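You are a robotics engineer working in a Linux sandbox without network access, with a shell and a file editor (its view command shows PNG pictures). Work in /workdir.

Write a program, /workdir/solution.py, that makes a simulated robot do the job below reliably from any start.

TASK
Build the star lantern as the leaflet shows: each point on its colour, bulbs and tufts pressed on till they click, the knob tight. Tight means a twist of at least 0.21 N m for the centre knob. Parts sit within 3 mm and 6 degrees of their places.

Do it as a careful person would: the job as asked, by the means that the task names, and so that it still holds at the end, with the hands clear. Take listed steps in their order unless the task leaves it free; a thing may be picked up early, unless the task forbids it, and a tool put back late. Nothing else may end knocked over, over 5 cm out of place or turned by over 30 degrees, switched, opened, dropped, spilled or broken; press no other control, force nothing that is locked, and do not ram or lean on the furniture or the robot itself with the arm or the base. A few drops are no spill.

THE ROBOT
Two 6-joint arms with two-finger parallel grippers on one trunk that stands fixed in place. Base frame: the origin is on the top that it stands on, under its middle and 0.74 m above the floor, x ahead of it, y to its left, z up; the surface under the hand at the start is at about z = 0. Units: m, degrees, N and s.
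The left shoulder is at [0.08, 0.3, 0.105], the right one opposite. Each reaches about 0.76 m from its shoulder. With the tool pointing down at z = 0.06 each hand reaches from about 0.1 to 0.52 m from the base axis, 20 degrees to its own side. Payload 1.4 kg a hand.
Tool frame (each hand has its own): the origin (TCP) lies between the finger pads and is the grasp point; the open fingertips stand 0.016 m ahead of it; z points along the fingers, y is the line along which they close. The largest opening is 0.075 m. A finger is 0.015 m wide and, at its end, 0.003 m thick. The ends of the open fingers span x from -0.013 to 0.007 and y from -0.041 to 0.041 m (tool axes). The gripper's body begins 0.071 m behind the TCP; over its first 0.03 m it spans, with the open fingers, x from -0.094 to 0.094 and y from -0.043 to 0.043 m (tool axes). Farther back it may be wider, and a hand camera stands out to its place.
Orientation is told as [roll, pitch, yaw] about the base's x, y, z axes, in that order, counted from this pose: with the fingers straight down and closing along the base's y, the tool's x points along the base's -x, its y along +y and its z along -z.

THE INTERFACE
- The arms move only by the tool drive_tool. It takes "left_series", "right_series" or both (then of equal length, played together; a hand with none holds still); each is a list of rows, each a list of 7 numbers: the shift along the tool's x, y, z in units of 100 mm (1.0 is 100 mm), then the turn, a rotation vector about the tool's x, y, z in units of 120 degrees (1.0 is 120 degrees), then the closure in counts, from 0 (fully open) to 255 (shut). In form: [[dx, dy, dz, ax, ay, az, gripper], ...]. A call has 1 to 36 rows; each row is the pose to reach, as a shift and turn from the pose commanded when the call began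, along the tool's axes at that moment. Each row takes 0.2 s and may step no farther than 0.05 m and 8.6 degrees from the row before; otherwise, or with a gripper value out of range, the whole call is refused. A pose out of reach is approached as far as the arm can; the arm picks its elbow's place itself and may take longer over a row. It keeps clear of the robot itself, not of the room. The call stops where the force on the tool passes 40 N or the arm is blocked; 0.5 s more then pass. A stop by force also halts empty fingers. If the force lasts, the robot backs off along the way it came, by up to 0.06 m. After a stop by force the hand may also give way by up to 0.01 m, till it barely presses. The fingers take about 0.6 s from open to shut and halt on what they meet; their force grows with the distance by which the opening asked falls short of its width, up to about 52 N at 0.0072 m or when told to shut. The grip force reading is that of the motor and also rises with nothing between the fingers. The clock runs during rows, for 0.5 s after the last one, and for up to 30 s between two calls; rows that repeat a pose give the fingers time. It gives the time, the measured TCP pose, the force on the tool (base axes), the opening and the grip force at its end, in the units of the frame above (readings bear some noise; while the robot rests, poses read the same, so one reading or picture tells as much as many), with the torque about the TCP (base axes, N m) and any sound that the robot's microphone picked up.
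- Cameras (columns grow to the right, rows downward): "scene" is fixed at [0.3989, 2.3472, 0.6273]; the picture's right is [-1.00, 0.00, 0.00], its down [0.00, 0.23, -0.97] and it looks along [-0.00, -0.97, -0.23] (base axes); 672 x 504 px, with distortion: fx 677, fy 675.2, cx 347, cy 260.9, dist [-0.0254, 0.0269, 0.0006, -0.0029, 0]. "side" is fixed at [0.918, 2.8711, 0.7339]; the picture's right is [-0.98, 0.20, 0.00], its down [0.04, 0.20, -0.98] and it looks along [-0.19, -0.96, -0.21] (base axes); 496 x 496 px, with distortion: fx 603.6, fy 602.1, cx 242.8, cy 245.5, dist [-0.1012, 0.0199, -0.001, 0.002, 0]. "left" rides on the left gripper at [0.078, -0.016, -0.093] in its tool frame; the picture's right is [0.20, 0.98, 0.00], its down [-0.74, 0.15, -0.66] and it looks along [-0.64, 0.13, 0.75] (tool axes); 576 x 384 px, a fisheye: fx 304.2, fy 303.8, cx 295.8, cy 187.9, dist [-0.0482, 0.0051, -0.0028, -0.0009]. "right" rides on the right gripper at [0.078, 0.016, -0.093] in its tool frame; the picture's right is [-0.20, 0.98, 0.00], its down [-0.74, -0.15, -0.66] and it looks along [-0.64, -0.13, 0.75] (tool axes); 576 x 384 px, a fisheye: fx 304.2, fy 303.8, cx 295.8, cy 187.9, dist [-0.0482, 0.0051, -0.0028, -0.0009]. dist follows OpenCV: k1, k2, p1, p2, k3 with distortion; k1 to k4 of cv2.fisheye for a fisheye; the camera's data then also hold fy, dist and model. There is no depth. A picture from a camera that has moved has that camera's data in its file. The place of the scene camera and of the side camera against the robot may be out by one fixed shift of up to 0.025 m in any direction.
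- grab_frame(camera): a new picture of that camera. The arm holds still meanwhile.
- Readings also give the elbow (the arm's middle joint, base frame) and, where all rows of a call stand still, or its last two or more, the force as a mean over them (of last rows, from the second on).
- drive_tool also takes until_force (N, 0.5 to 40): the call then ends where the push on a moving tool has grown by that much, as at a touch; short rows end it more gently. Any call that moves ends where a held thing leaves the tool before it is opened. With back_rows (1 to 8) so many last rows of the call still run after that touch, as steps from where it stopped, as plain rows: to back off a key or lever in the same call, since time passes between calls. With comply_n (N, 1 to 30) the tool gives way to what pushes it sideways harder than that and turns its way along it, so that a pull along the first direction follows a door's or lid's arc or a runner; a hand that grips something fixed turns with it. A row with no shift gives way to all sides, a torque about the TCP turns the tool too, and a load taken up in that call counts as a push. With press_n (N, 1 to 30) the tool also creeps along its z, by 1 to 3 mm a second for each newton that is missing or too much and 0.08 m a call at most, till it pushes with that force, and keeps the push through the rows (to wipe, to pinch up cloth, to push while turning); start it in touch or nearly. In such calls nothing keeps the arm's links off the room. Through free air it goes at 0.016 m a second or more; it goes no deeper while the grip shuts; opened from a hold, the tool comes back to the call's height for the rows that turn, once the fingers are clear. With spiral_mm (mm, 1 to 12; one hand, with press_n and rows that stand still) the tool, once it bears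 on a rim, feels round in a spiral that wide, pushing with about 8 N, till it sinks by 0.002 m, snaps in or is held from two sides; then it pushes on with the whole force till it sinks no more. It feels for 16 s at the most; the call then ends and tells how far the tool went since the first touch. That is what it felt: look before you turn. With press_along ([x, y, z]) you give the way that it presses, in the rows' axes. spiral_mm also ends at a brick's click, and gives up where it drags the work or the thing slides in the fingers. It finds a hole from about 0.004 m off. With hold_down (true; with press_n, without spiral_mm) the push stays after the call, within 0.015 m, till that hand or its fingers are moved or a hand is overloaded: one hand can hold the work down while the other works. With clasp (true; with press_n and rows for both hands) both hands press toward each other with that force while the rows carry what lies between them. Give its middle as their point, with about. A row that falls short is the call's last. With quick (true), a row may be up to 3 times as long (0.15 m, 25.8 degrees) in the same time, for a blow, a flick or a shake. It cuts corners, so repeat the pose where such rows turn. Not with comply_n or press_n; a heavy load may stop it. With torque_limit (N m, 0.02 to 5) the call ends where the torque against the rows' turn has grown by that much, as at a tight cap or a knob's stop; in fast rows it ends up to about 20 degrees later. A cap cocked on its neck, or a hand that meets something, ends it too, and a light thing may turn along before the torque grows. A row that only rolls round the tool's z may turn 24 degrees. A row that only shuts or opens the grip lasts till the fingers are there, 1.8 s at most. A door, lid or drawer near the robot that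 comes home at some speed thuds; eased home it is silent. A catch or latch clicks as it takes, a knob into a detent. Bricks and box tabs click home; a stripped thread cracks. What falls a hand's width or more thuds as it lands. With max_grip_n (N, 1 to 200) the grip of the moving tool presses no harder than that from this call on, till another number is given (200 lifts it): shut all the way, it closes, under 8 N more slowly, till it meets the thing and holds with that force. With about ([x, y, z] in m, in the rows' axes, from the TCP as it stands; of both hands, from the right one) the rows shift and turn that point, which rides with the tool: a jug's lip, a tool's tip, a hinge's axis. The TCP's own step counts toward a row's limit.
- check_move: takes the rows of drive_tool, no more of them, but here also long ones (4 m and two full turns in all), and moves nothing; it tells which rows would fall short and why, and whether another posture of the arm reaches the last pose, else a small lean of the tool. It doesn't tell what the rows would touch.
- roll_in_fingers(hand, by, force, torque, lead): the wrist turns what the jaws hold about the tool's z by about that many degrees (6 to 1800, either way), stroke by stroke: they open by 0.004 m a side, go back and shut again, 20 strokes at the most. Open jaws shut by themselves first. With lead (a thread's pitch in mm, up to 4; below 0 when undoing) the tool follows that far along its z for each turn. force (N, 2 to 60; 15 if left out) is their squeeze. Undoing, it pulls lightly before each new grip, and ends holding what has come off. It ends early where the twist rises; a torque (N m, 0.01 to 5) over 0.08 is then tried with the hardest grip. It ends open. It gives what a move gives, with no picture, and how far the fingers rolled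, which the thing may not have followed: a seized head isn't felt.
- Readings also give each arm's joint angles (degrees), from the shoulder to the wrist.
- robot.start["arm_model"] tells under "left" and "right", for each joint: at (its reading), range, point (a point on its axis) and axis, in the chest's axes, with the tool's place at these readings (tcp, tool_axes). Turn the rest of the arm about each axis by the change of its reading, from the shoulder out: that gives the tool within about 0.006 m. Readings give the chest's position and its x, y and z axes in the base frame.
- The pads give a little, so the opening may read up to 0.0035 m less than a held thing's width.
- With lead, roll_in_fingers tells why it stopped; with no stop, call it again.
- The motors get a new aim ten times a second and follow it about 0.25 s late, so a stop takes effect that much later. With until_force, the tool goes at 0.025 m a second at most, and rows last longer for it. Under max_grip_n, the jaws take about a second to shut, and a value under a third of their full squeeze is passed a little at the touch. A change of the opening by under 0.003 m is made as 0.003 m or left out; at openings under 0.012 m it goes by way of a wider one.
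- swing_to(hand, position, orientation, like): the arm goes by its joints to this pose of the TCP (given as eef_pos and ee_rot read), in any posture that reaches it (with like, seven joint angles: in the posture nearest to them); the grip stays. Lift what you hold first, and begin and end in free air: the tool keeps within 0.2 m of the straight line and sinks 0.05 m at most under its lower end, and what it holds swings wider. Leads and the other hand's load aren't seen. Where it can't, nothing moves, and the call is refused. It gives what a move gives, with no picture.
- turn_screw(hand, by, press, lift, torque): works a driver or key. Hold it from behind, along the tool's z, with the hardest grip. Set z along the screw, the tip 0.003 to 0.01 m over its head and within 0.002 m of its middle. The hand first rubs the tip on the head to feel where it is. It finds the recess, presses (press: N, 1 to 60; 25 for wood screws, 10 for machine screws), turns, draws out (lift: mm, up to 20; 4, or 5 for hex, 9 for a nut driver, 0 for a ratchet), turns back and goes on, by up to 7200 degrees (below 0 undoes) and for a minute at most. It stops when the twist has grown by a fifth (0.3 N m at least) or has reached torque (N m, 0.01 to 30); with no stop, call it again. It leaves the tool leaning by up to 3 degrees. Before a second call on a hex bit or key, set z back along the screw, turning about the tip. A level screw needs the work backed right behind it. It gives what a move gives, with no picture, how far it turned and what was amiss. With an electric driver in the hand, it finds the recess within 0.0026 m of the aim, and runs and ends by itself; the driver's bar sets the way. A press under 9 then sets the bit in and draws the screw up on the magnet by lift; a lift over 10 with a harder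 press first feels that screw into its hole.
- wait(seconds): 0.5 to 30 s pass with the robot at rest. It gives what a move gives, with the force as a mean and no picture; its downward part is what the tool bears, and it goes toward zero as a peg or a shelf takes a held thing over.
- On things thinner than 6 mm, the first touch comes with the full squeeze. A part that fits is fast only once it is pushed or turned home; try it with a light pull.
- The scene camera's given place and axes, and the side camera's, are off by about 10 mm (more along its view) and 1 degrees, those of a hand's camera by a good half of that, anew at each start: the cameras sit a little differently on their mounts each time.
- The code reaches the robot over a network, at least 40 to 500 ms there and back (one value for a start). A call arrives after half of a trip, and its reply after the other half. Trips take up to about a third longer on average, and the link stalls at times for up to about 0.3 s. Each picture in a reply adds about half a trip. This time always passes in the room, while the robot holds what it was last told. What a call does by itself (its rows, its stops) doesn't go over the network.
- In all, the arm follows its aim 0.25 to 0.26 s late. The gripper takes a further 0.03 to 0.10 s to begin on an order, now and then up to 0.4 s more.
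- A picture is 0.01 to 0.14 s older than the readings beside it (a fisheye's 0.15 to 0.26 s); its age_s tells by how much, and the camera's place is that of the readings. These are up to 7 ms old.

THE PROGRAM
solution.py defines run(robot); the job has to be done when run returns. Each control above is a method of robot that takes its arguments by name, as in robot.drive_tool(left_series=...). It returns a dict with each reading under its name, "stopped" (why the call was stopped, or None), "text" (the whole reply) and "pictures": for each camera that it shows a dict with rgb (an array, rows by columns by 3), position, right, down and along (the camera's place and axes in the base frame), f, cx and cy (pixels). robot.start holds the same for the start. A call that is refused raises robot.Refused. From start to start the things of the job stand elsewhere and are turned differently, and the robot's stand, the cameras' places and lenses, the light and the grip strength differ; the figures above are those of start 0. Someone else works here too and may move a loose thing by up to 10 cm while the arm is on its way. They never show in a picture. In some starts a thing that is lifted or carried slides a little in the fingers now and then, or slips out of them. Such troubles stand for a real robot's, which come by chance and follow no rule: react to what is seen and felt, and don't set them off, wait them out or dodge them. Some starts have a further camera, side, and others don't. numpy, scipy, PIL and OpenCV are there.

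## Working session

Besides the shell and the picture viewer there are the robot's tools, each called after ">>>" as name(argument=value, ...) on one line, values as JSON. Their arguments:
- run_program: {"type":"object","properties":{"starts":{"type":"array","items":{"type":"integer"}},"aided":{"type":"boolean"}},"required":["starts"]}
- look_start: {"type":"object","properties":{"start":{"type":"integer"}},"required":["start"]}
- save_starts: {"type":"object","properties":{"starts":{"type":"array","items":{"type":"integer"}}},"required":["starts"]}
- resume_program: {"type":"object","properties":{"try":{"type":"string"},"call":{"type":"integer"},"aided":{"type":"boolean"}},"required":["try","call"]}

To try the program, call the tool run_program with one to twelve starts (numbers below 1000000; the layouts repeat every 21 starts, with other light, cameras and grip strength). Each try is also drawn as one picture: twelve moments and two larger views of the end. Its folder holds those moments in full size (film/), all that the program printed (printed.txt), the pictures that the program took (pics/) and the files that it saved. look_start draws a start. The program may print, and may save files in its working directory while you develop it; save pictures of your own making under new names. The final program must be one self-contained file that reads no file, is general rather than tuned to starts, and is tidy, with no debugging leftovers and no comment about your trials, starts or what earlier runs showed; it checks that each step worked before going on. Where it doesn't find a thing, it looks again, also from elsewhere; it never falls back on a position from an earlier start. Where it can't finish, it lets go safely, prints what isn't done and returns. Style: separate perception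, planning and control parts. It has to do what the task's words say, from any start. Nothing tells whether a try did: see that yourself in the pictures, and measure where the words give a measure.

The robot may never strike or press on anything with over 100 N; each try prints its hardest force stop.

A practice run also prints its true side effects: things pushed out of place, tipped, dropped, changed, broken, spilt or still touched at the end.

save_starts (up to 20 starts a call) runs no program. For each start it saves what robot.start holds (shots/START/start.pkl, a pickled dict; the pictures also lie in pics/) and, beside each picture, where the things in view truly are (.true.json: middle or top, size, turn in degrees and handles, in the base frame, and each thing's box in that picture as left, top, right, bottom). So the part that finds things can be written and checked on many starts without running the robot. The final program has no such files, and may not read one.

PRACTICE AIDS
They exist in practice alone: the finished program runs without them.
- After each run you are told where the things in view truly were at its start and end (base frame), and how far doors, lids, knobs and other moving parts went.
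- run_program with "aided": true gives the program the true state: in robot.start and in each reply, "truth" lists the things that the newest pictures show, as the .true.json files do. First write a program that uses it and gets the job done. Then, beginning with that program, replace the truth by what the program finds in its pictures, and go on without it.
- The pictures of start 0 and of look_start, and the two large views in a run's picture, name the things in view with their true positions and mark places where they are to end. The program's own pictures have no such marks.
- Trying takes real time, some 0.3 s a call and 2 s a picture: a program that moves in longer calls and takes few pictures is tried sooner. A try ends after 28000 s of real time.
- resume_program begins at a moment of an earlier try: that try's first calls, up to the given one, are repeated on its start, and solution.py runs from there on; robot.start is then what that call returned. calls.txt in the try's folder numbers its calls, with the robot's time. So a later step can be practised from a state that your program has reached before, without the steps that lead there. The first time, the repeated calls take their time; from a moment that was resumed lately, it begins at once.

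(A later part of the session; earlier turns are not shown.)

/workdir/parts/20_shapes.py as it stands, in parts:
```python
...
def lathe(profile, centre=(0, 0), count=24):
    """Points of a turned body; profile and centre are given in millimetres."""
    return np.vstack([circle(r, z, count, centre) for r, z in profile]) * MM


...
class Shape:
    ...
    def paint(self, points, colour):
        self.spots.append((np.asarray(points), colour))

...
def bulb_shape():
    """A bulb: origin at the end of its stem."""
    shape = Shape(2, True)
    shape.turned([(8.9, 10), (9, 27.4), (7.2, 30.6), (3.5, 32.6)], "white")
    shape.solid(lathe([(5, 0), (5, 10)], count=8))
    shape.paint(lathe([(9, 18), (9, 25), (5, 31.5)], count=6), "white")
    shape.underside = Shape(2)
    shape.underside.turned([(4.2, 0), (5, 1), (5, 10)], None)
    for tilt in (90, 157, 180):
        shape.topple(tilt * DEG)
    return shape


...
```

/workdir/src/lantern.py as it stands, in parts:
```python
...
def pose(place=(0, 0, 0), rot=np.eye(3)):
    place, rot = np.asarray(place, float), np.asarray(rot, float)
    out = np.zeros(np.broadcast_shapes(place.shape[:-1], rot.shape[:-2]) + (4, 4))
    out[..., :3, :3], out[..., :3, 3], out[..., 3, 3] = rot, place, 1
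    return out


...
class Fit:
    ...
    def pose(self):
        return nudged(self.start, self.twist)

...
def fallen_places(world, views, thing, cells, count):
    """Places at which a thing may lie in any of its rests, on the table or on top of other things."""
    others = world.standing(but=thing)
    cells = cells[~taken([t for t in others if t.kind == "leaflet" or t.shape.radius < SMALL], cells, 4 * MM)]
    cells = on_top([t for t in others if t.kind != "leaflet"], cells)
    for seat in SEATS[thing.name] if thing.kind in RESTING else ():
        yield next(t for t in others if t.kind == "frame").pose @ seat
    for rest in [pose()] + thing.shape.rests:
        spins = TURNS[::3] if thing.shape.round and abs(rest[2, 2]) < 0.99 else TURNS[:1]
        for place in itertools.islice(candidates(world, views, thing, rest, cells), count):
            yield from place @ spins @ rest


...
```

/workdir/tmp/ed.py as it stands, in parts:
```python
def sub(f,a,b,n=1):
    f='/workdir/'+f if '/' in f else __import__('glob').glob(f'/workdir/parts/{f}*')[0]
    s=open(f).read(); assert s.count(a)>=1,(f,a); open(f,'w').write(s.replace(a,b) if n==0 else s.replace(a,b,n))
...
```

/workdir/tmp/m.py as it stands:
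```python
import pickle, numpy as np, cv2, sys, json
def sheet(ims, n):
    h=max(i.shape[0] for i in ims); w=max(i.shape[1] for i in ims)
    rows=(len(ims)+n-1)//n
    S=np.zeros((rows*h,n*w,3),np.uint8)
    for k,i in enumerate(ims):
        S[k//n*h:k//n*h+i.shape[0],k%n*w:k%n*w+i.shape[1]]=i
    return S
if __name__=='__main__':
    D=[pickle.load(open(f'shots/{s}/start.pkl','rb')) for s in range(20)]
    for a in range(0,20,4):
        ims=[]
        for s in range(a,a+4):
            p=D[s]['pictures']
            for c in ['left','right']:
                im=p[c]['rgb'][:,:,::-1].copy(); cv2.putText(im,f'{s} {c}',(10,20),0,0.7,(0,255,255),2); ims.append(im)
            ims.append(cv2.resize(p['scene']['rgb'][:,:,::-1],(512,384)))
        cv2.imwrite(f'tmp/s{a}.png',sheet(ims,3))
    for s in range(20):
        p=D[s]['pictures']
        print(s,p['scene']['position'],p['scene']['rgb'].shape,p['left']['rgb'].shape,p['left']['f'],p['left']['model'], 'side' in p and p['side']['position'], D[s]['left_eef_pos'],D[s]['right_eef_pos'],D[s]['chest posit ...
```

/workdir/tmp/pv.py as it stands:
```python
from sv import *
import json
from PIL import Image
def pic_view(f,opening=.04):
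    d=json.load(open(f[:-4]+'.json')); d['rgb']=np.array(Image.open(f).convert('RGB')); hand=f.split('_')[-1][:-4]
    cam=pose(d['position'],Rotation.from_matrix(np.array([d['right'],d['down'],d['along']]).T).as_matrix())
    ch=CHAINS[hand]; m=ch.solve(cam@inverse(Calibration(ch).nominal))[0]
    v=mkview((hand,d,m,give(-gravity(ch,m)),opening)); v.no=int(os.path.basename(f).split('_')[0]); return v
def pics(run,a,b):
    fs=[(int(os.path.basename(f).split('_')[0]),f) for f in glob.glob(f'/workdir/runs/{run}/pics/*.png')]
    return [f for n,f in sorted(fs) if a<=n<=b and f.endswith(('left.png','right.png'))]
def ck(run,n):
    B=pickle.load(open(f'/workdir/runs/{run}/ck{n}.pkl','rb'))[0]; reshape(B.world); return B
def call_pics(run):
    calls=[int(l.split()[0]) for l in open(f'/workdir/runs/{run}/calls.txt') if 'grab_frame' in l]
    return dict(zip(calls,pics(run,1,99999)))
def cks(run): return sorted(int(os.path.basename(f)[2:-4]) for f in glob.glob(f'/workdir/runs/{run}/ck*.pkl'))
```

```bash
cd /workdir && cat parts/68_skills.py parts/70_task.py
```

```text
# =============================================================================
# Handling the parts
# =============================================================================

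HELD_SPREAD = np.array([1.0 * MM, 0.3 * MM, 0.6 * MM, 0.4 * DEG, 1.0 * DEG, 1.5 * DEG])
SET_SPREAD = np.array([2 * MM, 2 * MM, 0.5 * MM, 0.3 * DEG, 0.3 * DEG, 2 * DEG])
# The rim that each kind has to pass on the way down: its height above the seat, and the aim's tolerance.
RIMS = {kind: np.array(sizes) * MM for kind, sizes in
        {"bulb": (10, 0.6), "tuft": (10.2, 0.6), "point": (7, 1.0), "rosette": (24.2, 0.6), "knob": (7, 0.6)}.items()}
REST_SPREAD = np.array([2.5 * MM, 2.5 * MM, 2 * MM, 1.5 * DEG, 1.5 * DEG, 3 * DEG])
BESIDE, OVER_POINTS = 0.01, 0.056
# Where to try for a hole in turn, ahead of the hand and to its left (mm).
TRIALS = ((0, 0), (0, 0), (-1.6, 0), (1.6, 0), (0, 1.6), (0, -1.6), (-3.2, 0), (3.2, 0))
CLICK_FORCES = (10, 16, 22, 27, 32, 36, 39, 39)
DRAWING_FORCE = 3
THREAD_PITCH, TIGHT, SNUG = 1.25 * MM, 0.36, 0.08


class Hands:
    """Picks parts up, sets them down and mounts them."""

    def __init__(self, rig):
        self.rig, self.world, self.frame = rig, rig.world, rig.frame

    @staticmethod
    def grips(arm, thing):
        return -0.005 < arm.opening - GRIPS[thing.kind][1] * MM < 0.003

    def close_on(self, arm, thing):
        arm.fingers(0, max_grip_n=GRIPS[thing.kind][2])
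        log("opening", arm.opening, arm.reply[arm.hand + "_grip_force"])
        if not self.grips(arm, thing):
            arm.fingers(approach_opening(thing.kind))
            raise Trouble(f"the fingers did not close on the {thing.name}", thing)

    def line_up(self, arm, point, goal, tolerance, things, with_yaw=False):
        """Looks and trims until a picture shows that a point of the tool will come down as in the pose goal()."""
        for slack in (1, 1, 1.5, 2, 3):
            self.rig.look(arm, *things)
            log("miss", arm.miss(point(), goal(), with_yaw) * 1000)
            if arm.miss(point(), goal(), with_yaw) < slack * tolerance:
                return
            arm.settle(point(), goal(), 0.7 * tolerance, with_yaw)
        raise Trouble("the hand does not line up")

    def grasp(self, arm, thing, grip):
        """Closes the fingers on a thing; returns its pose in the tool's axes."""
        def over(height):
            return shifted(above_table(thing.pose @ grip), (UP + thing.pose[:3, 2] * [0.5, 0.5, 0]) * height)

        clear = min(apply(thing.pose, thing.shape.corners)[:, 2].max() - apply(over(0), FINGERTIPS)[:, 2].min(), 0.035) + 0.008
        arm.closure = closure_for(approach_opening(thing.kind))
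        self.rig.approach(arm, lambda: over(clear), thing)
        arm.line(over(clear))
        self.rig.look(arm, thing)
        arm.line(over(0.005))
        self.line_up(arm, lambda: PAD, lambda: over(0), 0.0012, [thing])
        for _ in range(3):
            arm.dip(arm.aim(PAD, over(0.0005))[1])
            if arm.tool[2, 3] < over(0.003)[2, 3]:
                break
        self.rig.look(arm, thing)
        held = inverse(arm.tool) @ thing.pose
        log("grip off", difference(arm.tool, over(0)) * ([1000] * 3 + [1 / DEG] * 3))
        self.close_on(arm, thing)
        return squeezed(held)

    def pick(self, arm, thing, grip):
        held = self.grasp(arm, thing, grip)
        self.world.put(thing, held, HELD_SPREAD * [1, 1, 1, 1, 1, 1 + 3 * (thing.kind == "point")], arm.hand)
        arm.rise(0.06)
        self.rig.look(arm, thing)
        log("held", difference(thing.pose, inverse(grip)) * ([1000] * 3 + [1 / DEG] * 3))
        if not self.grips(arm, thing):
            raise Trouble(f"the {thing.name} has slipped out")

    def release(self, arm, thing):
        """Lets go and lifts the hand; returns whether a picture shows the thing where it was left."""
        arm.fingers((GRIPS[thing.kind][1] + 14) * MM)
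        arm.rise(0.045)
        return thing in self.rig.look(arm, thing)

    def set_down(self, arm, thing, place):
        def over(height):
            return shifted(place @ inverse(thing.pose), UP * height)

        self.rig.hover(arm, over(0.03))
        self.rig.look(arm, thing)
        arm.line(over(0.006))
        arm.dip(arm.aim(thing.pose[:3, 3], over(-0.004))[1])
        arm.push(thing.pose[:3, 3], over(0), 2)
        arm.rest()
        off = difference(arm.tool @ thing.pose, place)
        log("set down", off * ([1000] * 3 + [1 / DEG] * 3))
        if off[2] > 0.007:
            raise Trouble(f"something lies under the {thing.name}")
        self.world.put(thing, nudged(place, off * [1, 1, 0, 0, 0, 1]), SET_SPREAD)
        self.release(arm, thing)

    def slide_frame(self, arm, handle, grip, shift):
        """Slides the frame over the table by a handle in its middle."""
        centre = self.grasp(arm, handle, grip)[:3, 3]
        arm.line(shifted(arm.tool, shift))
        arm.rest()
        self.world.put(self.frame, flat_pose(*apply(arm.tool, centre[None])[0, :2], yaw_of(self.frame.pose)), 2 * SET_SPREAD)
        arm.fingers(approach_opening(handle.kind))
        arm.rise(0.045)

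    def draw(self, arm, point, tip, touch, shift):
        """Draws a point over the table with the shut fingers' tip pressed lightly on its top."""
        def over(height):
            return shifted(point.pose @ touch, UP * height)

        arm.closure = closure_for(0)
        self.rig.approach(arm, lambda: over(0.022), point)
        arm.line(over(0.008))
        self.line_up(arm, lambda: tip, lambda: over(0), 0.002, [point])
        arm.dip(arm.aim(tip, over(0))[1])
        arm.push(tip, over(0), DRAWING_FORCE)
        start = arm.tool
        log("touch", (apply(start, tip[None])[0] - point.pose[:3, 3]) * 1000)
        path = np.array([shifted(start, shift * share) for share in np.linspace(0, 1, 20)[1:]])
        arm.follow(arm.calibration.solve(path)[0], load=arm.pressing(tip, DRAWING_FORCE))
        moved = np.diff(apply(np.array([start, arm.tool]), tip[None]), axis=0)[0, 0] * [1, 1, 0]
        log("drawn", shift * 1000, moved * 1000, apply(arm.tool, tip[None])[0, 2] * 1000)
        self.rig.look(arm)  # dev
        self.world.put(point, shifted(point.pose, moved), NEW_SPREAD)
        arm.rise(0.04)
        self.rig.verify(arm, point)

    def off_seat(self, arm, thing, seat):
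        """How far a part lies from a seat on the frame: sideways, upward and in its turn."""
        off = inverse(self.frame.pose @ seat) @ (arm.tool @ thing.pose if thing.holder else thing.pose)
        log_seat(arm, thing, self.frame.pose @ seat)
        return np.hypot(*off[:2, 3]), off[2, 3], lean_of(off) if thing.shape.round else np.linalg.norm(difference(off, pose())[3:])

    def sink(self, arm, point, seat):
        """Lowers a point between its neighbours, outward of its seat where there is more room."""
        def over(height):
            return self.frame.pose @ seat @ pose([BESIDE, 0, height]) @ inverse(point.pose)

        self.rig.approach(arm, lambda: over(OVER_POINTS), self.frame, point)
        arm.line(over(OVER_POINTS))
        self.line_up(arm, lambda: point.pose[:3, 3], lambda: over(OVER_POINTS - 0.005), 0.003, [self.frame, point], True)
        arm.line(over(0.014))
        self.rig.look(arm, point)
        if self.off_seat(arm, point, seat)[1] > 0.024:
            raise Trouble(f"the {point.name} catches on the way down")

    def enter(self, arm, thing, seat, aside):
        """Lets a held part down on its seat, aiming aside of it; returns whether it goes in."""
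        def over(height):
            return shifted(self.frame.pose @ seat @ inverse(thing.pose), aside + UP * height)

        rim, tolerance = RIMS[thing.kind]
        arm.line(over(rim + 0.005))
        if self.off_seat(arm, thing, seat)[1] > rim + 0.015:
            raise Trouble(f"something is in the way of the {thing.name}")
        self.line_up(arm, lambda: thing.pose[:3, 3], lambda: over(rim - MM), tolerance, [self.frame, thing], not thing.shape.round)
        tip = thing.pose[:3, 3]
        arm.dip(arm.aim(tip, over(rim - 0.003))[1])
        log_seat(arm, thing, self.frame.pose @ seat, "dipped")
        arm.follow(np.linspace(arm.angles, arm.aim(tip, over(0)), 4)[1:])
        arm.push(tip, over(0), 4)
        sideways, height, _ = self.off_seat(arm, thing, seat)
        if height < -0.004 or sideways > 0.008:
            raise Trouble(f"the {thing.name} has come down beside its seat")
        if thing.kind == "knob":
            self.twist(arm, (arm.tool @ thing.pose)[:3, 3], 45 * DEG, 6)
            return self.stays_down(arm)
        if abs(height - rim) < 0.0045 and thing.shape.round:
            self.world.touch(arm.state(), thing, self.frame, height - rim)
        return height < max(rim / 2, rim - 0.006)

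    @staticmethod
    def stays_down(arm):
        """Whether what the hand grips holds against a light pull."""
        arm.rest()
        start = arm.tool
        arm.line(shifted(start, UP * 0.008))
        risen = arm.tool[2, 3] - start[2, 3]
        log("risen", risen * 1000)
        arm.line(start)
        return risen < 0.005

    @staticmethod
    def click(arm, thing, goal, clicks):
        """Presses a part ever harder till the microphone has counted more than so many clicks; returns whether it has."""
        tip, slanted = thing.pose[:3, 3], too_slanted(thing.kind, pitch_of(arm.tool))
        for force in CLICK_FORCES[:1 if slanted else None]:
            if arm.clicks > clicks:
                break
            arm.push(tip, goal, force, max_grip_n=max(GRIPS[thing.kind][2], 1.35 * force))
            log("pressed", force, arm.clicks - clicks, arm.reply[arm.hand + "_wrist_force"])
        arm.push(tip, goal, 3)
        if arm.clicks == clicks and not slanted:
            raise Trouble(f"the {thing.name} does not click")
        return arm.clicks > clicks

    def mount(self, arm, thing, seat):
        """Sets a held part on a seat of the frame, makes it fast if its kind needs that and the grip allows, and lets go."""
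        if thing.kind == "point":
            self.sink(arm, thing, seat)
        else:
            above = shifted(seat, UP * (RIMS[thing.kind][0] + 0.005))
            self.rig.approach(arm, lambda: self.frame.pose @ above @ inverse(thing.pose), self.frame, thing)
        axes, clicks = turn(2, bearing(arm.tool[:3, 1]) - np.pi / 2)[:, :2], arm.clicks
        if not any(self.enter(arm, thing, seat, axes @ trial * MM) for trial in TRIALS):
            raise Trouble(f"the {thing.name} does not go on its seat")
        fast = thing.kind == "knob" or thing.kind in PRESSED and self.click(arm, thing, self.frame.pose @ seat @ inverse(thing.pose), clicks)
        arm.rest()
        self.world.loosen(self.frame, NUDGE)
        if fast:
            self.world.attach(thing, self.frame, shifted(seat, UP * 0.006 * (thing.kind == "knob")))
        else:
            self.world.put_on(thing, self.frame, seat, REST_SPREAD)
        if not (self.release(arm, thing) or fast):
            self.rig.verify(arm, thing)

    @staticmethod
    def twist(arm, centre, angle, press):
        """Turns the hand clockwise about the upright axis through centre, pressing down there."""
        start = arm.tool
        turns = -np.linspace(0, angle, int(angle / (5 * DEG)) + 2)[1:]
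        path = arm.calibration.solve(pose(centre, turn(2, turns)) @ pose(-centre) @ start)[0]
        arm.follow(path, 3, arm.pressing(apply(inverse(start), centre[None])[0], press))

    def turn_knob(self, arm, knob, sweep, twists):
        """Turns the gripped knob by sweep or till it is tight, noting its twists; returns the angle and whether it is."""
        turned = 0.0
        while True:
            resistance = twists[-1] - np.median(twists) if len(twists) > 4 else 0.0
            if turned > sweep - 4 * DEG or (turned and resistance > TIGHT):
                return turned, resistance > TIGHT
            step, press = (8 * DEG, 14) if resistance > SNUG else (25 * DEG, 8)
            step = min(step, sweep - turned)
            self.twist(arm, knob.pose[:3, 3], step, press)
            twists.append(arm.twist_about(knob.pose[:3, 3]))
            turned += step

    def tighten(self, arm, knob, stroke, twists):
        """Screws the knob down stroke by stroke; twists holds what the wrist has felt of it so far."""
        def at(angle, height):
            return pose(knob.pose[:3, 3] + UP * height) @ grip_pose("knob", angle, stroke.pitch)

        heading, sweep, turned = stroke.heading, stroke.sweep, stroke.sweep / 2
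        arm.closure = closure_for(approach_opening("knob"))
        self.rig.approach(arm, lambda: at(heading - turned, 0.012), self.frame, knob)
        arm.line(at(heading - turned, 0.006))
        for _ in range(int(2700 * DEG / sweep)):
            arm.follow(arm.calibration.solve(np.array([at(angle, 0.006) for angle in heading - np.linspace(turned, 0, 30)[1:]]))[0])
            self.world.loosen(self.frame, NUDGE)
            self.line_up(arm, lambda: PAD, lambda: at(heading, 0), 0.001, [self.frame, knob])
            arm.dip(arm.aim(PAD, at(heading, 0.002))[1])
            self.close_on(arm, knob)
            count = len(twists)  # dev
            turned, tight = self.turn_knob(arm, knob, sweep, twists)
            log("knob", round(turned / DEG), (inverse(self.frame.pose) @ knob.pose)[:3, 3] * 1000, yaw_of(self.frame.pose) / DEG, np.array(twists[count:]))
            lowered = shifted(knob.seat, -UP * THREAD_PITCH * turned / (2 * np.pi))
            self.world.attach(knob, self.frame, max(lowered, SEATS["knob"][0], key=lambda seat: seat[2, 3]))
            arm.rest()
            if tight:
                self.world.loosen(knob, np.r_[0, 0, 2 * MM, 0, 0, 0])
                if self.release(arm, knob) and self.off_seat(arm, knob, SEATS["knob"][0])[1] > 0.003:
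                    raise Trouble("the knob binds before it is down")
                return
            arm.fingers(approach_opening("knob"))
        raise Trouble("the knob does not get tight")

    def back_off(self, arm):
        """Lifts the hand clear after a trouble; returns the part that has slipped out of it, if any."""
        thing = self.rig.held(arm)
        with suppress(Trouble):
            arm.rest()
            if thing is None and arm.closure == CLOSURES[0]:
                arm.fingers(arm.opening + 0.016)
            arm.rise(np.clip(0.13 - arm.tool[2, 3], 0.005, 0.07))
        return thing if thing and not self.grips(arm, thing) else None


# =============================================================================
# The job
# =============================================================================

STEPS = (["bulb"] * 5 + [f"{colour} point" for colour in ("yellow", "red", "white", "blue", "green")]
         + ["rosette", "knob", "tightening"] + ["tuft"] * 5)
TRIES, SLIDES, AWKWARD_SEAT, AWKWARD_CARRY = 20, 8, 2.5, 10.5


def kit():
    things = [Thing("frame", frame_shape()), Thing("leaflet", leaflet_shape()), Thing("block", block_shape())]
    things += [Thing("point", point_shape(colour), colour) for colour in ARM_COLOURS]
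    things += [Thing("rosette", rosette_shape()), Thing("knob", knob_shape())]
    return things + [Thing(kind, shape) for kind, shape in (("tuft", tuft_shape()), ("bulb", bulb_shape())) for _ in range(5)]


class Builder:
    """Takes the leaflet's steps in their order, and each again after a trouble."""

    def __init__(self, rig):
        self.rig, self.world, self.frame, self.hands = rig, rig.world, rig.frame, Hands(rig)
        self.steps, self.twists = list(STEPS), []
        self.part = self.seat = self.plan = None
        self.failed, self.last_seen, self.slides_left = [], {}, SLIDES

    def loose(self, name):
        return [thing for thing in self.world.things if thing.name == name and thing not in self.frame.mounted]

    def free_seats(self, name):
        used = [part.seat[:2, 3] for part in self.frame.mounted if part.name == name]
        return [seat for seat in SEATS[name] if all(np.linalg.norm(seat[:2, 3] - other) > 0.01 for other in used)]

    def choose(self, name):
        """The loose part of this name that lies on a seat, else the one that is the easiest to mount; and its seat."""
        parts, seats = [thing for thing in self.loose(name) if thing.pose is not None], self.free_seats(name)
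        for part, seat in itertools.product(parts, seats):
            if np.linalg.norm((self.frame.pose @ seat - part.pose)[:2, 3]) < 0.02:
                return part, seat

        def costs(thing, place):
            return np.array([grip_costs(room, thing.kind, place).min(1) for room in self.rig.rooms_for(thing).values()])

        sources = np.array([costs(part, part.pose) for part in parts])
        targets = np.array([costs(parts[0], self.frame.pose @ seat) for seat in seats])
        table = (sources[:, None] + targets).min((2, 3)).clip(None, 50)
        order = min(itertools.permutations(range(len(seats)), len(parts)), key=lambda o: (table[range(len(o)), o] ** 2).sum())
        first = table[range(len(order)), order].argmin()
        return parts[first], seats[order[first]]

    def locate(self, name):
        """Looks for the frame and for the loose parts of a name, if they are not known."""
        for kind in dict.fromkeys(("frame", name)):
            things = self.loose(kind)
            unknown = [thing for thing in things if thing.pose is None]
            if unknown and (kind in self.last_seen or unknown == things):
                look_for(self.rig, unknown, self.last_seen.pop(kind, None))

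    def take_arm(self, hand):
        """The arm that is to work, once the other one is out of its way."""
        self.rig.park(self.rig.other(self.rig.arms[hand]))
        return self.rig.arms[hand]

    def lose(self, thing):
        """Gives up the place of a thing, to look for it round there."""
        self.last_seen[thing.name] = (self.rig.arms[thing.holder].tool if thing.holder else thing.pose)[:3, 3]
        for other in list(filter(in_block, self.world.standing())) if in_block(thing) else [thing]:
            self.world.forget(other)

    def shift_frame(self, band):
        """Slides the frame toward a band of distances from an arm, if there is room; returns whether it did."""
        shift = plan_frame_shift(self.world, self.frame, band) if self.slides_left else None
        handle = [self.frame, *(part for part in self.frame.mounted if part.kind in ("rosette", "knob"))][-1]
        plan = None if shift is None else plan_slide(self.rig.rooms_for(handle), handle.kind, handle.pose, shift)
        if plan:
            log("== slide", plan[0], self.frame.pose[:2, 3], shift * 1000)
            self.slides_left -= 1
            self.hands.slide_frame(self.take_arm(plan[0]), handle, plan[1], shift)
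            self.lose(self.frame)
        return plan is not None

    def bring_point_nearer(self, point):
        """Draws a far point toward an arm if there is room; returns whether it did."""
        places = nearer_places(self.world, self.rig.rooms_for(point), point)
        plan = plan_draw(places, self.rig.rooms_for(point, opening=2 * MM), point)
        if plan:
            log("== draw", plan[0], point.pose[:2, 3], plan[3] * 1000)
            self.hands.draw(self.take_arm(plan[0]), point, *plan[1:])
        return plan is not None

    def rests_on_seat(self, part, seat):
        """Whether a part that needs no fastening has been seen at its place."""
        sideways, height, turned = self.hands.off_seat(None, part, seat)
        return part.kind in RESTING and sideways < 0.003 and abs(height) < 0.0035 and turned < 5 * DEG

    def fetch(self, name):
        """Picks up the next part of a name, unless it is at its place or something has first to be brought nearer."""
        self.part, self.seat = self.choose(name)
        if self.rests_on_seat(self.part, self.seat):
            self.world.attach(self.part, self.frame, self.seat)
            return
        rooms, goal, self.plan = self.rig.rooms_for(self.part), self.frame.pose @ self.seat, None
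        awkward = min(grip_costs(room, self.part.kind, goal).min() for room in rooms.values()) > AWKWARD_SEAT
        if self.shift_frame(BEST_REACH if awkward or len(self.failed) > 2 else FAIR_REACH):
            return
        self.plan = plan_transfer(self.world, rooms, self.part, goal, self.failed)
        far = self.plan is None or self.plan.cost > AWKWARD_CARRY + 2 * len(self.failed)
        if far and self.part.kind == "point" and not tipped(self.part) and self.bring_point_nearer(self.part):
            return
        if self.plan is None:
            raise Trouble(f"the {name} is out of reach")
        arm = self.take_arm(self.plan.hand)
        log("==", name, arm.hand, "cost", round(self.plan.cost, 1), "pitch", round(self.plan.pitch / DEG), self.part.pose[:2, 3], "" if self.plan.staging is None else self.plan.staging[:2, 3])
        self.hands.pick(arm, self.part, self.plan.grip)

    def deliver(self):
        """Takes the held part to its seat; to the table instead if it is to be gripped anew."""
        part, staging = self.part, self.plan.staging
        arm = self.take_arm(part.holder)
        target = self.frame.pose @ self.seat if staging is None else staging
        place = easiest_turn(self.rig.rooms_for(part)[arm.hand], part, target, staging is None)
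        if place is None or self.failed.count(self.plan) > 1 + (part.kind == "bulb"):
            self.put_away(arm, part)
            self.lose(part)
        elif staging is None:
            self.hands.mount(arm, part, inverse(self.frame.pose) @ place)
        else:
            self.hands.set_down(arm, part, place)

    def put_away(self, arm, part):
        place = easiest_spot(self.world, self.rig.rooms_for(part)[arm.hand], part)
        if place is None:
            raise Trouble(f"there is no place to put the {part.name} down")
        self.hands.set_down(arm, part, place)

    def tighten(self):
        knob = next(part for part in self.frame.mounted if part.kind == "knob")
        self.plan = plan_stroke(self.rig.rooms_for(knob), knob, self.failed)
        if self.plan is None:
            raise Trouble("no hand can turn the knob")
        log("== tighten", self.plan.hand, np.array([self.plan.pitch, self.plan.heading, self.plan.sweep]) / DEG)
        self.hands.tighten(self.take_arm(self.plan.hand), knob, self.plan, self.twists)

    def recover(self, trouble):
        """Gets the hands clear and gives up the places of things that have gone."""
        log("!! TROUBLE", trouble)
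        gone = [trouble.doubted] if trouble.doubted else []
        if not isinstance(trouble, Missing):
            self.failed.append(self.plan)
        for arm in self.rig.arms.values():
            if not parked(arm):
                gone += filter(None, [self.hands.back_off(arm)])
        for thing in dict.fromkeys(gone):
            self.lose(self.frame if thing in self.frame.mounted else thing)

    def take_step(self, name):
        left = len(self.loose(name))
        self.failed, self.plan = [], None
        for _ in range(TRIES):
            try:
                self.locate(name)
                if name == "tightening":
                    return self.tighten()
                if self.part and self.part.holder:
                    self.deliver()
                else:
                    self.fetch(name)
            except Trouble as trouble:
                self.recover(trouble)
            if len(self.loose(name)) < left:
                return None
        raise Trouble(f"the {name} fails again and again")

    def build(self):
        while self.steps:
            self.take_step(self.steps[0])
            self.steps.pop(0)
            log_step(self)

    def let_go(self):
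        """Puts down what a hand still holds and takes both hands away from the work."""
        for arm in self.rig.arms.values():
            with suppress(Trouble, self.rig.robot.Refused):
                if self.rig.held(arm):
                    self.put_away(arm, self.rig.held(arm))
            with suppress(Trouble, self.rig.robot.Refused):
                self.rig.park(arm)


def run(robot):
    builder = Builder(Rig(robot, World(kit())))
    try:
        look_round(builder.rig)
        builder.build()
    except (Trouble, robot.Refused) as trouble:
        print(f"Giving up: {trouble}. Not done: {', '.join(builder.steps)}.")
    else:
        print("The lantern is built.")
    finally:
        builder.let_go()
```

```bash
cd /workdir && cat tmp/iv2.py tmp/ed.py src/exp_drop.py src/devkit.py build.py tmp/sum.py
```

```text
from iv import *
ims=[]
for f in sys.argv[1:]:
    W,V,t,area,tr=loadi('/workdir/runs/'+f); t0=time.process_time(); O=offers_for(W,V,t,area,1,True); print(f[-17:],t.name,f'{time.process_time()-t0:.0f}s'); seen=[]
    for m,p,s in O:
        b=W.snapshot(); W.put(t,p,s); F=[]; lantern.log_fit=lambda w,v,tt,fit:F.append((v,fit)); confirm(W,V,t); lantern.log_fit=lambda *a:None; q=t.pose; W.restore(b)
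        if any(np.linalg.norm((q-o)[:3,2])<.3 and np.linalg.norm((q-o)[:3,3])<.01 and (t.shape.round or np.linalg.norm((q-o)[:3,0])<.3) for o in seen): continue
        print(f'   {m:.2f}',(q[:3,3]*1000).round(),'axis',q[:3,2],' '.join(f'{int(x.good)}:{x.match:.2f}/{x.tint:.2f}' for v,x in F))
        if not seen: ims+=[cv2.resize(overlay(v,x,f'{f[-8:-4]} {x.match:.2f}'),(250,250)) for v,x in F[:3]]
        seen.append(q)
        if len(seen)>2: break
cv2.imwrite('a.png',sheet(ims,6))
def sub(f,a,b,n=1):
    f='/workdir/'+f if '/' in f else __import__('glob').glob(f'/workdir/parts/{f}*')[0]
    s=open(f).read(); assert s.count(a)>=1,(f,a); open(f,'w').write(s.replace(a,b) if n==0 else s.replace(a,b,n))
def between(f,a,b,new):
    f='/workdir/'+f if '/' in f else __import__('glob').glob(f'/workdir/parts/{f}*')[0]
    s=open(f).read(); i=s.index(a); j=s.index(b,i) if b else len(s); open(f,'w').write(s[:i]+new+s[j:])
from devkit import *
import devkit
NAMES={0:['bulb','tuft','bulb','tuft'],1:['tuft','bulb','tuft','knob']}
def body(robot):
    Arm.rows=devkit._r; Arm.drive=devkit._d
    VERB[0]=1; B=begin(robot); rig=B.rig; W=B.world; DRNG.bit_generator.advance(start_no())
    if robot.start['t']==0: B.steps=[n for n in NAMES[start_no()%2]]
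    lantern.TRIES=14
    left=[0]; only=[None]
    def deliver():
        if left[0]: left[0]=0; DROP[0]=True; only[0]=B.part
        Builder.deliver(B); DROP[0]=False
    def choose(name):
        if only[0] is not None and only[0].pose is not None: B.loose=lambda name:[only[0]]
        try: return Builder.choose(B,name)
        finally: B.__dict__.pop('loose',None)
    while B.steps:
        B.deliver=deliver; B.choose=choose; left[0]=1; only[0]=None; name=B.steps[0]; print('#### drop',name,CALLS[0])
        try: B.take_step(name); print('#### OK',name,only[0] in B.frame.mounted)
        except Trouble as e:
            print('#### FAILED',name,e); B.let_go()
        B.steps.pop(0); del B.deliver,B.choose; checkpoint(B)
import sys,os,pickle,time,traceback; sys.path[:0]=['/workdir/tmp','/workdir/src']
from lantern import *
import lantern, lay
np.set_printoptions(precision=2,suppress=True,linewidth=190)
KIND={'star frame':'frame','lantern bulb':'bulb','tinsel tuft':'tuft','centre knob':'knob','centre rosette':'rosette'}
SHOW6=np.array([1000]*3+[1/DEG]*3)
def start_no(): return int(os.getcwd().split('start')[-1].split('_')[0])
def tpose(t):
    a=np.radians(t['yaw']); c=np.array(t['centre']); n=t['name']
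    if n=='star frame': return flat_pose(c[0],c[1],a+np.pi/2)@pose([-.0065,0,0])
    P=flat_pose(c[0],c[1],a,max(t['foot_top_z'][0],0))
    return P@pose([-.0191,0,0]) if 'point' in n else P
def true_things(s):
    out=[]
    for t in lay.things(s%21):
        n=t['name']
        if 'point' in n: c=n.split()[0]; th=Thing('point',point_shape(c),c)
        elif n in KIND: th=Thing(KIND[n],globals()[KIND[n]+'_shape']())
        else: continue
        th.true=tpose(t); out.append(th)
    return out
def true_world(s):
    T=true_things(s); W=World(T+[Thing('leaflet',leaflet_shape()),Thing('block',block_shape())])
    for t in T: W.put(t,t.true,np.array([1,1,.2,.002*1000,.002*1000,10*(not t.shape.round)])*MM)
    fr=[t for t in T if t.kind=='frame'][0]; W.put(W.things[-2],fr.true@pose([.19,0,0]),np.zeros(6))
    b=np.array([t.true[:3,3] for t in T if t.kind=='bulb']).reshape(-1,3)
    if len(b)>1: d=b[0]-b[1]; W.put(W.things[-1],flat_pose(*b.mean(0)[:2],bearing(d)),np.zeros(6))
    return W
VERB=[2]; RAW=[]; QUIET=[0]; CALLS=[0]
def _v(self):
    r=self.robot.grab_frame(camera=self.hand); d=r["pictures"][self.hand]; v=self.state(Picture(d))
    v.no=CALLS[0]; RAW.append((self.hand,d,v.motors,v.lag,v.opening)); v.raw=RAW[-1]; del RAW[:-3]; watch(r.get('truth')); TR[0]=r.get('truth'); return v
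Arm.view=_v
TRUTH={}
def watch(truth):
    if isinstance(truth,dict): truth=truth.get('things',[])
    for t in truth or []:
        n=t['name']; c=np.array(t['centre']); old=TRUTH.setdefault(n,[])
        if all(np.linalg.norm(c-o)>.008 for o in old):
            if old and (t['foot_top_z'][0]<.008 or t['tilt']>12) and (len(old)>=5 or n.split()[1] not in('bulb','tuft')): print('   TRUTH',n,t['centre'],t['yaw'],'tilt',t['tilt'],t['foot_top_z'])
            old.append(c)
def compare(W,s):
    T=true_things(s); fr=W.things[0]; A=[t for t in T if t.kind=='frame'][0].true@inverse(fr.pose); out=[]
    for t in W.things:
        if t.kind in('frame','block'): continue
        if t.pose is None: out.append(t.name+' MISSING'); continue
        if t.kind=='leaflet': rel=inverse(fr.pose)@t.pose; out.append(f'leaflet {rel[:2,3]} {yaw_of(rel)/DEG:.0f}'); continue
        e=min([np.linalg.norm((A@t.pose-u.true)[:2,3])*1000 for u in T if u.name==t.name]+[999]); out.append(f'{t.name[:4]} {e:.0f}')
    print('SURVEY',', '.join(out))
def log(*a,level=1):
    if level<=VERB[0]: print(' '*2*level+' '.join(f'{x:.2f}' if isinstance(x,float) and abs(x)>.1 else f'{x:.4f}' if isinstance(x,float) else str(x) for x in a),f'@{CALLS[0]}' if str(a[0])[:2] in('==','!!') else '')
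def log_seat(arm,thing,seat,tag='seat'):
    p=arm.tool@thing.pose if thing.holder else thing.pose; R=turn(2,bearing(arm.tool[:3,1])-np.pi/2) if arm else np.eye(3); d=difference(p,seat)
    print(f'  {tag} {thing.kind}',both(R.T)@d*SHOW6*[1,1,1,1,1,not thing.shape.round])
class Counting:
    def __init__(s,robot): s._r=robot; s.start=robot.start; s.Refused=robot.Refused
    def __getattr__(s,k):
        f=getattr(s._r,k)
        def g(**kw):
            CALLS[0]+=1; r=f(**kw)
            for l in r['text'].splitlines():
                if l.startswith('heard'): print('   ',l,f'@{CALLS[0]}')
            return r
        return g
def checkpoint(B):
    rig=B.rig; rb=rig.robot; rig.robot=None
    rig.view=None
    for a in rig.arms.values(): a.robot=None
    for v in rig.samples.values(): v.picture.__dict__.pop('colours',None); v.picture.image=v.picture.image[:,:,:1].astype(np.uint8); v.raw=None
    pickle.dump((B,CALLS[0]),open(f'ck{CALLS[0]}.pkl','wb')); rig.robot=rb
    for a in rig.arms.values(): a.robot=rb
    print(f'checkpoint {CALLS[0]} left {len(B.steps)} cpu {time.process_time():.0f}')
def restore(robot,path):
    B,CALLS[0]=pickle.load(open(path,'rb')); B.rig.robot=rb=Counting(robot)
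    for a in B.rig.arms.values(): a.robot=rb
    reshape(B.world)
    return B
def reshape(W):
    for t,u in zip(W.things,kit()): t.shape=u.shape
def begin(robot):
    if robot.start['t']>0: return restore(robot,open('/workdir/tmp/resume.txt').read().strip())
    B=Builder(Rig(Counting(robot),World(kit()))); look_round(B.rig); compare(B.world,start_no()); checkpoint(B); return B
def overlay(view,fit,text):
    im=cv2.resize(np.asarray(view.raw[1]['rgb'])[:,:,::-1],None,fx=3,fy=3,interpolation=cv2.INTER_CUBIC)
    px=getattr(fit,'pixels',view.picture.project(apply(fit.pose,fit.shape.corners)))
    for u in px: cv2.circle(im,(int((u[0]*3+1)*16),int((u[1]*3+1)*16)),20,(255,0,255),-1,cv2.LINE_AA,4)
    c=(px.min(0)+px.max(0))/2*3; h=max(np.ptp(px,axis=0).max()*3*.7,110); M=np.array([[-190/h,0,190+c[0]*190/h],[0,-190/h,190+c[1]*190/h]])
    im=cv2.warpAffine(cv2.GaussianBlur(im,(0,0),max(h/500,.3)),M,(380,380)); cv2.putText(im,text,(3,14),0,.45,(0,255,255),1); return im
SHOW=[lambda thing,fit: not fit.good]
def log_fit(world,view,thing,fit):
    if QUIET[0]: return
    if VERB[0]>=2 or not fit.good: print(f'   fit #{view.no} {thing.name} good{int(fit.good)} m{fit.match:.2f} t{fit.tint:.2f} n{fit.count}',fit.twist*SHOW6)
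    n=f'{view.no:04d}_{thing.name.replace(" ","")}'
    if not fit.good: pickle.dump((world,view.raw,world.things.index(thing)),open(f'case_{n}.pkl','wb'))
    if SHOW[0](thing,fit): cv2.imwrite(f'fit_{n}.png',overlay(view,fit,f'{view.no} {thing.name} m{fit.match:.2f} t{fit.tint:.2f} n{fit.count}'))
_find=lantern.find
OFFERS=[None]
def log_offers(offers): OFFERS[0]=offers
lantern.log_offers=log_offers
TR=[None]
def log_views(world,views,thing,area): pickle.dump((world,[v.raw for v in views],world.things.index(thing),area,TR[0]),open(f'insp_{CALLS[0]:04d}.pkl','wb'))
lantern.log_views=log_views
def _f(world,views,things,area=AREA,fallen=False):
    QUIET[0]=1; miss=[t for t in things if t.pose is None]; t0=time.process_time(); r=_find(world,views,things,area,fallen); QUIET[0]=0
    if miss: print('   find',things[0].name,len(views),'views',[np.r_[t.pose[:3,3]*1000,lean_of(t.pose)/DEG].round() for t in miss if t.pose is not None] if fallen else '',r,np.array(sorted([o[0] for o in OFFERS[0]])[::-1][:len(miss)+2]),f'{time.process_time()-t0:.0f}s')
    return r
def log_move(arm,before,at,sense):
    free=sys._getframe(2).f_code.co_name
    held=[t.kind for t in arm.world.things if t.holder==arm.hand]
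    with open('moves.pkl','ab') as f: pickle.dump((CALLS[0],arm.hand,held,free,before,at,arm.angles,sense,arm.command,arm.motors,arm.learnt.copy()),f)
lantern.log_move=log_move
lantern.find=_f; lantern.log=log; lantern.log_fit=log_fit; lantern.log_seat=log_seat; lantern.log_step=checkpoint
def whole(robot):
    B=begin(robot)
    try: B.build(); print('DONE')
    except (Trouble,robot.Refused) as e: print('GIVE UP',e,B.steps)
    B.let_go()
def main(robot,body):
    out=sys.stdout; sys.stdout=open('log.txt','w',buffering=1)
    try: body(robot)
    except Exception: traceback.print_exc(file=sys.stdout); print(traceback.format_exc()[-300:],file=out)
    sys.stdout=out
DROP=[False]; DRNG=np.random.default_rng(5); LAST=[None]
_rows=Arm.rows; _drive=Arm.drive
def _r(self,start,commands):
    out=_rows(self,start,commands); rows=out[self.hand+'_series']
    if DROP[0] is True and len(rows)>7 and any(t.holder==self.hand for t in self.world.things) and sys._getframe(4).f_code.co_name=="travel":
        k=int(DRNG.integers(0,len(rows)-5)); c=closure_for(self.opening+.008)
        for r in rows[k:]: r[6]=c
        print('   DROP at row',k,'of',len(rows),self.chain.tool(commands[min(k+2,len(rows)-1)])[:3,3]); DROP[0]='done'
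    return out
def _d(self,commands,**kw):
    _drive(self,commands,**kw)
    if DROP[0]=='done':
        DROP[0]=False; self.fingers(0); raise Trouble('dropped on purpose')
import glob,sys,re
src=''.join(open(f).read() for f in sorted(glob.glob('/workdir/parts/[0-9]*.py')))
open('/workdir/src/lantern.py','w').write(src)
final=''.join(l for l in src.splitlines(True) if not re.match(r'\s*log(_\w+)?\(',l) and not l.rstrip().endswith('# dev'))
compile(final,'final','exec'); open('/workdir/src/final.py','w').write(final)
if 'final' in sys.argv: open('/workdir/solution.py','w').write(final)
if 'dev' in sys.argv: open('/workdir/solution.py','w').write("import sys; sys.path[:0]=['/workdir/src']\nimport devkit\ndef run(robot): devkit.main(robot,devkit.whole)\n")
import sys,glob,re,os
for pat in sys.argv[1:]:
  for d in sorted(glob.glob(f'/workdir/runs/{pat}*')):
    if not os.path.exists(d+'/log.txt'): continue
    L=open(d+'/log.txt').read().splitlines(); print('#####',os.path.basename(d)); cur=''; out=[]
    bad={}
    for l in L:
        s=l.strip()
        if s.startswith('=='): cur=s
        elif s.startswith('dipped'): bad[cur]=bad.get(cur,0)+1
        if re.match(r'!!|TRUTH|SHORT|GIVE|DONE|SURVEY|Traceback|\w*Error|slide\? True|heard: (?!snap)|risen',s) or (s.startswith('STOP') and 'blocked' not in s): print('  ',s[:210], ('<'+cur[3:16]+'>') if s[:2] in('!!','sl','ST','he') else '')
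    print('   retries:',[(k[3:14],k.split('@')[-1],v) for k,v in bad.items() if v>1],'bad fits',sum('good0' in l for l in L),'/',sum('fit #' in l for l in L),'forces',[int(L[i].split()[1]) for i in range(len(L)) if re.match(r'\s*pressed \d+ 1',L[i])],[l for l in L if l.startswith('checkpoint')][-1:])
```

```bash
cd /workdir && cat tmp/iv.py && python - <<'E'
import sys; sys.path.insert(0,'tmp')
from ed import *
sub('45',"    for rest in [pose()] + thing.shape.rests:\n","    for rest in [pose()] * (thing.kind != \"bulb\") + thing.shape.rests:\n")
sub('20','''    shape.paint(lathe([(9, 18), (9, 25), (5, 31.5)], count=6), "white")''','''    shape.paint(lathe([(7, 10), (9, 18), (9, 25), (5, 31.5)], count=6), "white")''')
E
python build.py; cd tmp; time python iv2.py 040_start71/insp_0178.pkl 040_start71/insp_0292.pkl 040_start71/insp_0430.pkl 040_start78/insp_0119.pkl 040_start78/insp_0227.pkl 040_start78/insp_0570.pkl 040_start78/insp_0087.pkl 040_start78/insp_0989.pkl
```

```text
from sv import *
from m import sheet
def loadi(f):
    W,raws,i,area,tr=pickle.load(open(f,'rb')); reshape(W); return W,[mkview(r) for r in raws],W.things[i],area,tr
if __name__=='__main__':
    ims=[]
    for f in sys.argv[1:]:
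        W,V,t,area,tr=loadi('/workdir/runs/'+f); c=np.r_[area.mean(1),.03 if t.kind=='point' else .012]
        for v in V:
            px,_=W.in_sight(v,c[None]); d=np.linalg.norm(c-W.camera(v)[:3,3]); h=(t.shape.radius+.02)/d*304; o=300
            M=np.array([[-o/2/h,0,o/2+px[0,0]*o/2/h],[0,-o/2/h,o/2+px[0,1]*o/2/h]])
            im=cv2.warpAffine(np.asarray(v.raw[1]['rgb'])[:,:,::-1],M,(o,o),flags=cv2.INTER_CUBIC); cv2.putText(im,f'{f[-8:-4]} {v.hand} {d:.2f}',(3,14),0,.45,(0,255,255),1); ims.append(im)
    cv2.imwrite('/workdir/tmp/a.png',sheet(ims,4))
t71/insp_0178.pkl bulb 26s
   0.18 [354.  74.  31.] axis [-0.29 -0.26 -0.92] 0:0.37/0.79 1:0.77/0.72 1:0.78/0.46 1:0.95/0.78
   -0.13 [351.  69.  33.] axis [-0. -0. -1.] 0:0.47/0.45 1:0.87/0.60 0:0.56/0.42 0:0.53/0.75
   -0.62 [372.  72.   9.] axis [-0.98 -0.21  0.  ] 0:0.55/0.71 0:0.54/0.51 0:0.53/0.69 1:0.85/0.74
t71/insp_0292.pkl bulb 20s
   0.13 [233.  29.  33.] axis [-0.  0. -1.] 1:0.95/0.62 1:0.95/0.76 1:0.86/0.48 1:0.82/0.61
   0.08 [234.  33.  31.] axis [-0.02 -0.35 -0.93] 1:0.76/0.79 0:0.41/0.63 0:0.40/0.39 1:0.83/0.53
   -0.11 [234.  27.  31.] axis [-0.15  0.36 -0.92] 0:0.35/0.78 0:0.44/0.67 0:0.51/0.52 1:0.87/0.80
t71/insp_0430.pkl bulb 20s
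   0.17 [233.  75.  33.] axis [-0. -0. -1.] 1:0.95/0.63 1:0.98/0.74 1:0.94/0.49 1:0.92/0.59
   -0.10 [235.  78.  31.] axis [-0.23 -0.31 -0.92] 0:0.37/0.65 0:0.45/0.60 1:0.78/0.89 0:0.52/0.41
   -0.13 [231.  79.  31.] axis [ 0.12 -0.37 -0.92] 0:0.30/0.54 1:0.75/0.71 0:0.75/0.48 0:0.50/0.69
t78/insp_0119.pkl bulb 26s
   0.12 [320. 104.  32.] axis [ 0.35  0.17 -0.92] 1:0.97/0.82 1:0.83/0.45 1:0.85/0.68 1:0.90/0.59
   0.11 [325. 101.  32.] axis [ 0.1   0.38 -0.92] 0:0.50/0.81 0:0.50/0.76 1:0.74/0.65 1:0.71/0.65
   0.10 [322. 106.  31.] axis [ 0.33 -0.21 -0.92] 1:0.70/0.91 0:0.65/0.54 0:0.52/0.69 0:0.39/0.65
t78/insp_0227.pkl bulb 20s
   0.13 [280. 170.  33.] axis [ 0.  0. -1.] 1:0.92/0.72 1:0.92/0.61 1:0.87/0.59 1:0.89/0.50
   0.08 [284. 172.  34.] axis [-0.31 -0.14 -0.94] 0:0.50/0.72 0:0.42/0.87 1:0.81/0.65 1:0.80/0.73
   -0.15 [277. 168.  32.] axis [ 0.32  0.22 -0.92] 0:0.39/0.50 1:0.65/0.86 0:0.35/0.46 1:0.59/0.59
t78/insp_0570.pkl bulb 19s
   0.16 [417. 351.  33.] axis [-0. -0. -1.] 1:0.90/0.73 1:0.93/0.49 1:0.95/0.60 1:0.96/0.70
   -0.05 [421. 353.  32.] axis [-0.29 -0.4  -0.87] 0:0.48/0.54 1:0.75/0.80 0:0.47/0.42 0:0.60/0.53
   -0.15 [416. 351.  31.] axis [ 0.35  0.17 -0.92] 0:0.43/0.51 0:0.35/0.49 0:0.60/0.54 1:0.82/0.91
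t78/insp_0087.pkl bulb 29s
   0.13 [320. 105.  31.] axis [ 0.36  0.14 -0.92] 0:0.45/0.63 1:0.88/0.65 1:0.92/0.43 1:0.89/0.59
   -0.04 [321. 106.  31.] axis [ 0.34 -0.19 -0.92] 0:0.45/0.71 0:0.54/0.38 1:0.81/0.83 0:0.43/0.60
   -0.12 [328. 107.  33.] axis [ 0.  0. -1.] 1:0.66/0.61 0:0.48/0.27 0:0.57/0.52 1:0.79/0.48
t78/insp_0989.pkl bulb 16s
   0.11 [467. 347.   9.] axis [-0.01  1.    0.  ] 1:0.62/0.96 1:0.75/0.79 1:0.85/0.87 0:0.72/0.52
   0.11 [477. 351.   9.] axis [-0.44  0.9   0.  ] 0:0.49/0.88 1:0.69/0.89 0:0.47/0.79 1:0.66/0.74
   0.10 [458. 348.   9.] axis [ 0.39  0.92 -0.  ] 0:0.52/0.75 1:0.55/0.70 1:0.60/0.75 0:0.45/0.73
real	3m19.610s
user	3m16.586s
sys	0m0.921s
```

```bash
cd /workdir/tmp && cat sv2.py sv.py f1.py | head -60; ls ../runs | grep 034
```

```text
from sv import *
for s in map(int,sys.argv[1:]):
    MARK,W1,DATA,T=load(s); W=MARK['world']; f=MARK['first']; reshape(W)
    ALL=[mkview(r) for r,_ in DATA]; t0=time.process_time(); out=[]
    A=W.things[0].pose@inverse(W1.things[0].pose)
    names=list(dict.fromkeys(t.name for t in W.things if t.name in SEATS))
    for n in range(f+9,len(DATA)+5,5):
        views=ALL[f-MARK['nviews']:n][-24:]
        for name in names: devkit._find(W,views,[t for t in W.things if t.name==name])
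        miss=[t.name for t in W.things if t.name in SEATS and t.pose is None]; out.append(','.join(m[:4] for m in miss) or 'all')
        if not miss: break
    bad=[]
    for t in W.things:
        if t.name in SEATS and t.pose is not None:
            e=err(W,T,t.name,t.pose); o=min([np.linalg.norm((t.pose-A@u.pose)[:2,3])*1000 for u in W1.things if u.name==t.name and u.pose is not None]+[999])
            if e>7: bad.append(f'{t.name} {t.pose[:2,3]} true{e:.0f} old{o:.0f}')
    print(s,f'{time.process_time()-t0:.0f}s',' > '.join(out),'||',' | '.join(bad),flush=True)
import sys; sys.path[:0]=['/workdir/src']
from devkit import *
import devkit, copy, glob
devkit.QUIET[0]=1; lantern.log_fit=lambda *a:None; lantern.find=devkit._find
def mkview(raw):
    h,d,m,l,o=raw; v=View(h,Picture(d),m,l,o); v.raw=raw; v.no=0; return v
def truth_of(DATA):
    T=[]
    for _,tr in DATA:
        tr=tr.get('things') if isinstance(tr,dict) else tr
        for t in tr or []:
            n=t['name']; k=n.split()[0]+' point' if 'point' in n else KIND.get(n)
            if not k: continue
            c=np.array(t['centre'])
            if k not in('bulb','tuft'): T=[x for x in T if x[0]!=k]
            T=[x for x in T if x[0]!=k or np.linalg.norm(x[1]['centre']-c)>.01]+[(k,t)]
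    return T
def load(s):
    MARK,W1,DATA=pickle.load(open(f'/workdir/runs/034_start{s}/survey.pkl','rb'))
    return MARK,W1,DATA,truth_of(DATA)
def err(W,T,name,p):
    A=tpose(dict(T)['frame'])@inverse(W.things[0].pose)
    return min([np.linalg.norm((A@p-tpose(t))[:2,3])*1000 for k,t in T if k==name]+[999])
STARTS=[42,43,44,46,47,49,51,52,55,56,58,59]
if __name__=='__main__':
  for s in map(int,sys.argv[1:]):
    MARK,W1,DATA,T=load(s); W=MARK['world']; f=MARK['first']
    views=[mkview(r) for r,_ in DATA[f-MARK['nviews']:f+9]][-24:]
    print(s,len(DATA),f,MARK['last'],'truth',len(T),'final:',[(t.name,round(e)) for t in W1.things if t.name in SEATS for e in [999 if t.pose is None else err(W1,T,t.name,t.pose)] if e>7])
    for name in SEATS:
        th=[t for t in W.things if t.name==name]; t=th[0]; out=[]
        for place in itertools.islice(candidates(W,views,t,AREA),len(th)+4):
            b=W.snapshot(); sc=votes(W,views,t.shape.spots+t.shape.halo,place[None])[0]
            W.put(t,place,NEW_SPREAD*[1,1,1,1,1,not t.shape.round]); F=[]
            lantern.log_fit=lambda w,v,tt,fit:F.append(fit)
            a,r=confirm(W,views,t); e=err(W,T,name,t.pose); sc2=votes(W,views,t.shape.spots+t.shape.halo,t.pose[None])[0]
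            out.append(f"{'T' if e<8 else 'F'} v{sc:.2f}/{sc2:.2f} {a}:{r} m{np.mean([x.match for x in F]+[0]*(not F)):.2f} t{np.mean([x.tint for x in F]+[0]*(not F)):.2f}"); W.restore(b)
        print('   ',name[:6],' | '.join(out))
from pv import *
for run,n,a,b,sh in (('039_start64',1002,1078,1200,(-.038,0,0)),('039_start69',869,945,1060,(-.026,.012,0))):
    B=ck(run,n); W=B.world; fr=B.frame; P=shifted(fr.pose,np.array(sh)); out=[]; t0=time.process_time()
    for f in pics(run,a,b):
        v=pic_view(f); W.put(fr,P,NEW_SPREAD); q=sight(W,v,W.camera(v),apply(P,circle(.08,.04,8))).mean()
034_start42
034_start43
034_start44
034_start46
034_start47
034_start49
034_start51
034_start52
034_start55
034_start56
034_start58
034_start59
```

```bash
cd /workdir/tmp && export OMP_NUM_THREADS=1 OPENBLAS_NUM_THREADS=1; (timeout 560 python sv2.py 42 43 44 46 47 49 > sv2a.txt 2>&1 &) ; timeout 560 python sv2.py 51 52 55 56 58 59 > sv2b.txt 2>&1; sleep 5; cat sv2a.txt sv2b.txt | cut -c1-250
```

```text
42 32s all || knob [ 0.09 -0.02] true999 old4 | tuft [ 0.15 -0.  ] true75 old5
43 43s tuft > tuft > all || knob [0.08 0.15] true999 old2 | tuft [0.03 0.07] true114 old1
44 37s whit > all || knob [ 0.02 -0.11] true999 old0 | tuft [ 0.19 -0.11] true67 old1
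46 39s knob,bulb > bulb > bulb || knob [ 0.05 -0.08] true999 old1
47 30s all || knob [ 0.25 -0.08] true999 old2
49 30s all || yellow point [ 0.36 -0.03] true51 old4 | knob [ 0.01 -0.11] true999 old5 | tuft [ 0.12 -0.16] true95 old4
51 42s bulb > all || knob [0.07 0.14] true999 old2
52 37s all || knob [0.19 0.02] true999 old1 | tuft [ 0.26 -0.09] true105 old1
55 38s all || white point [ 0.26 -0.11] true69 old64 | knob [ 0.03 -0.09] true999 old5
56 37s all || knob [ 0.08 -0.1 ] true999 old2
58 36s bulb > all || knob [0.03 0.12] true999 old2 | tuft [0.09 0.09] true69 old2
59 33s all || knob [0.15 0.02] true999 old1 | tuft [ 0.21 -0.01] true65 old2
```

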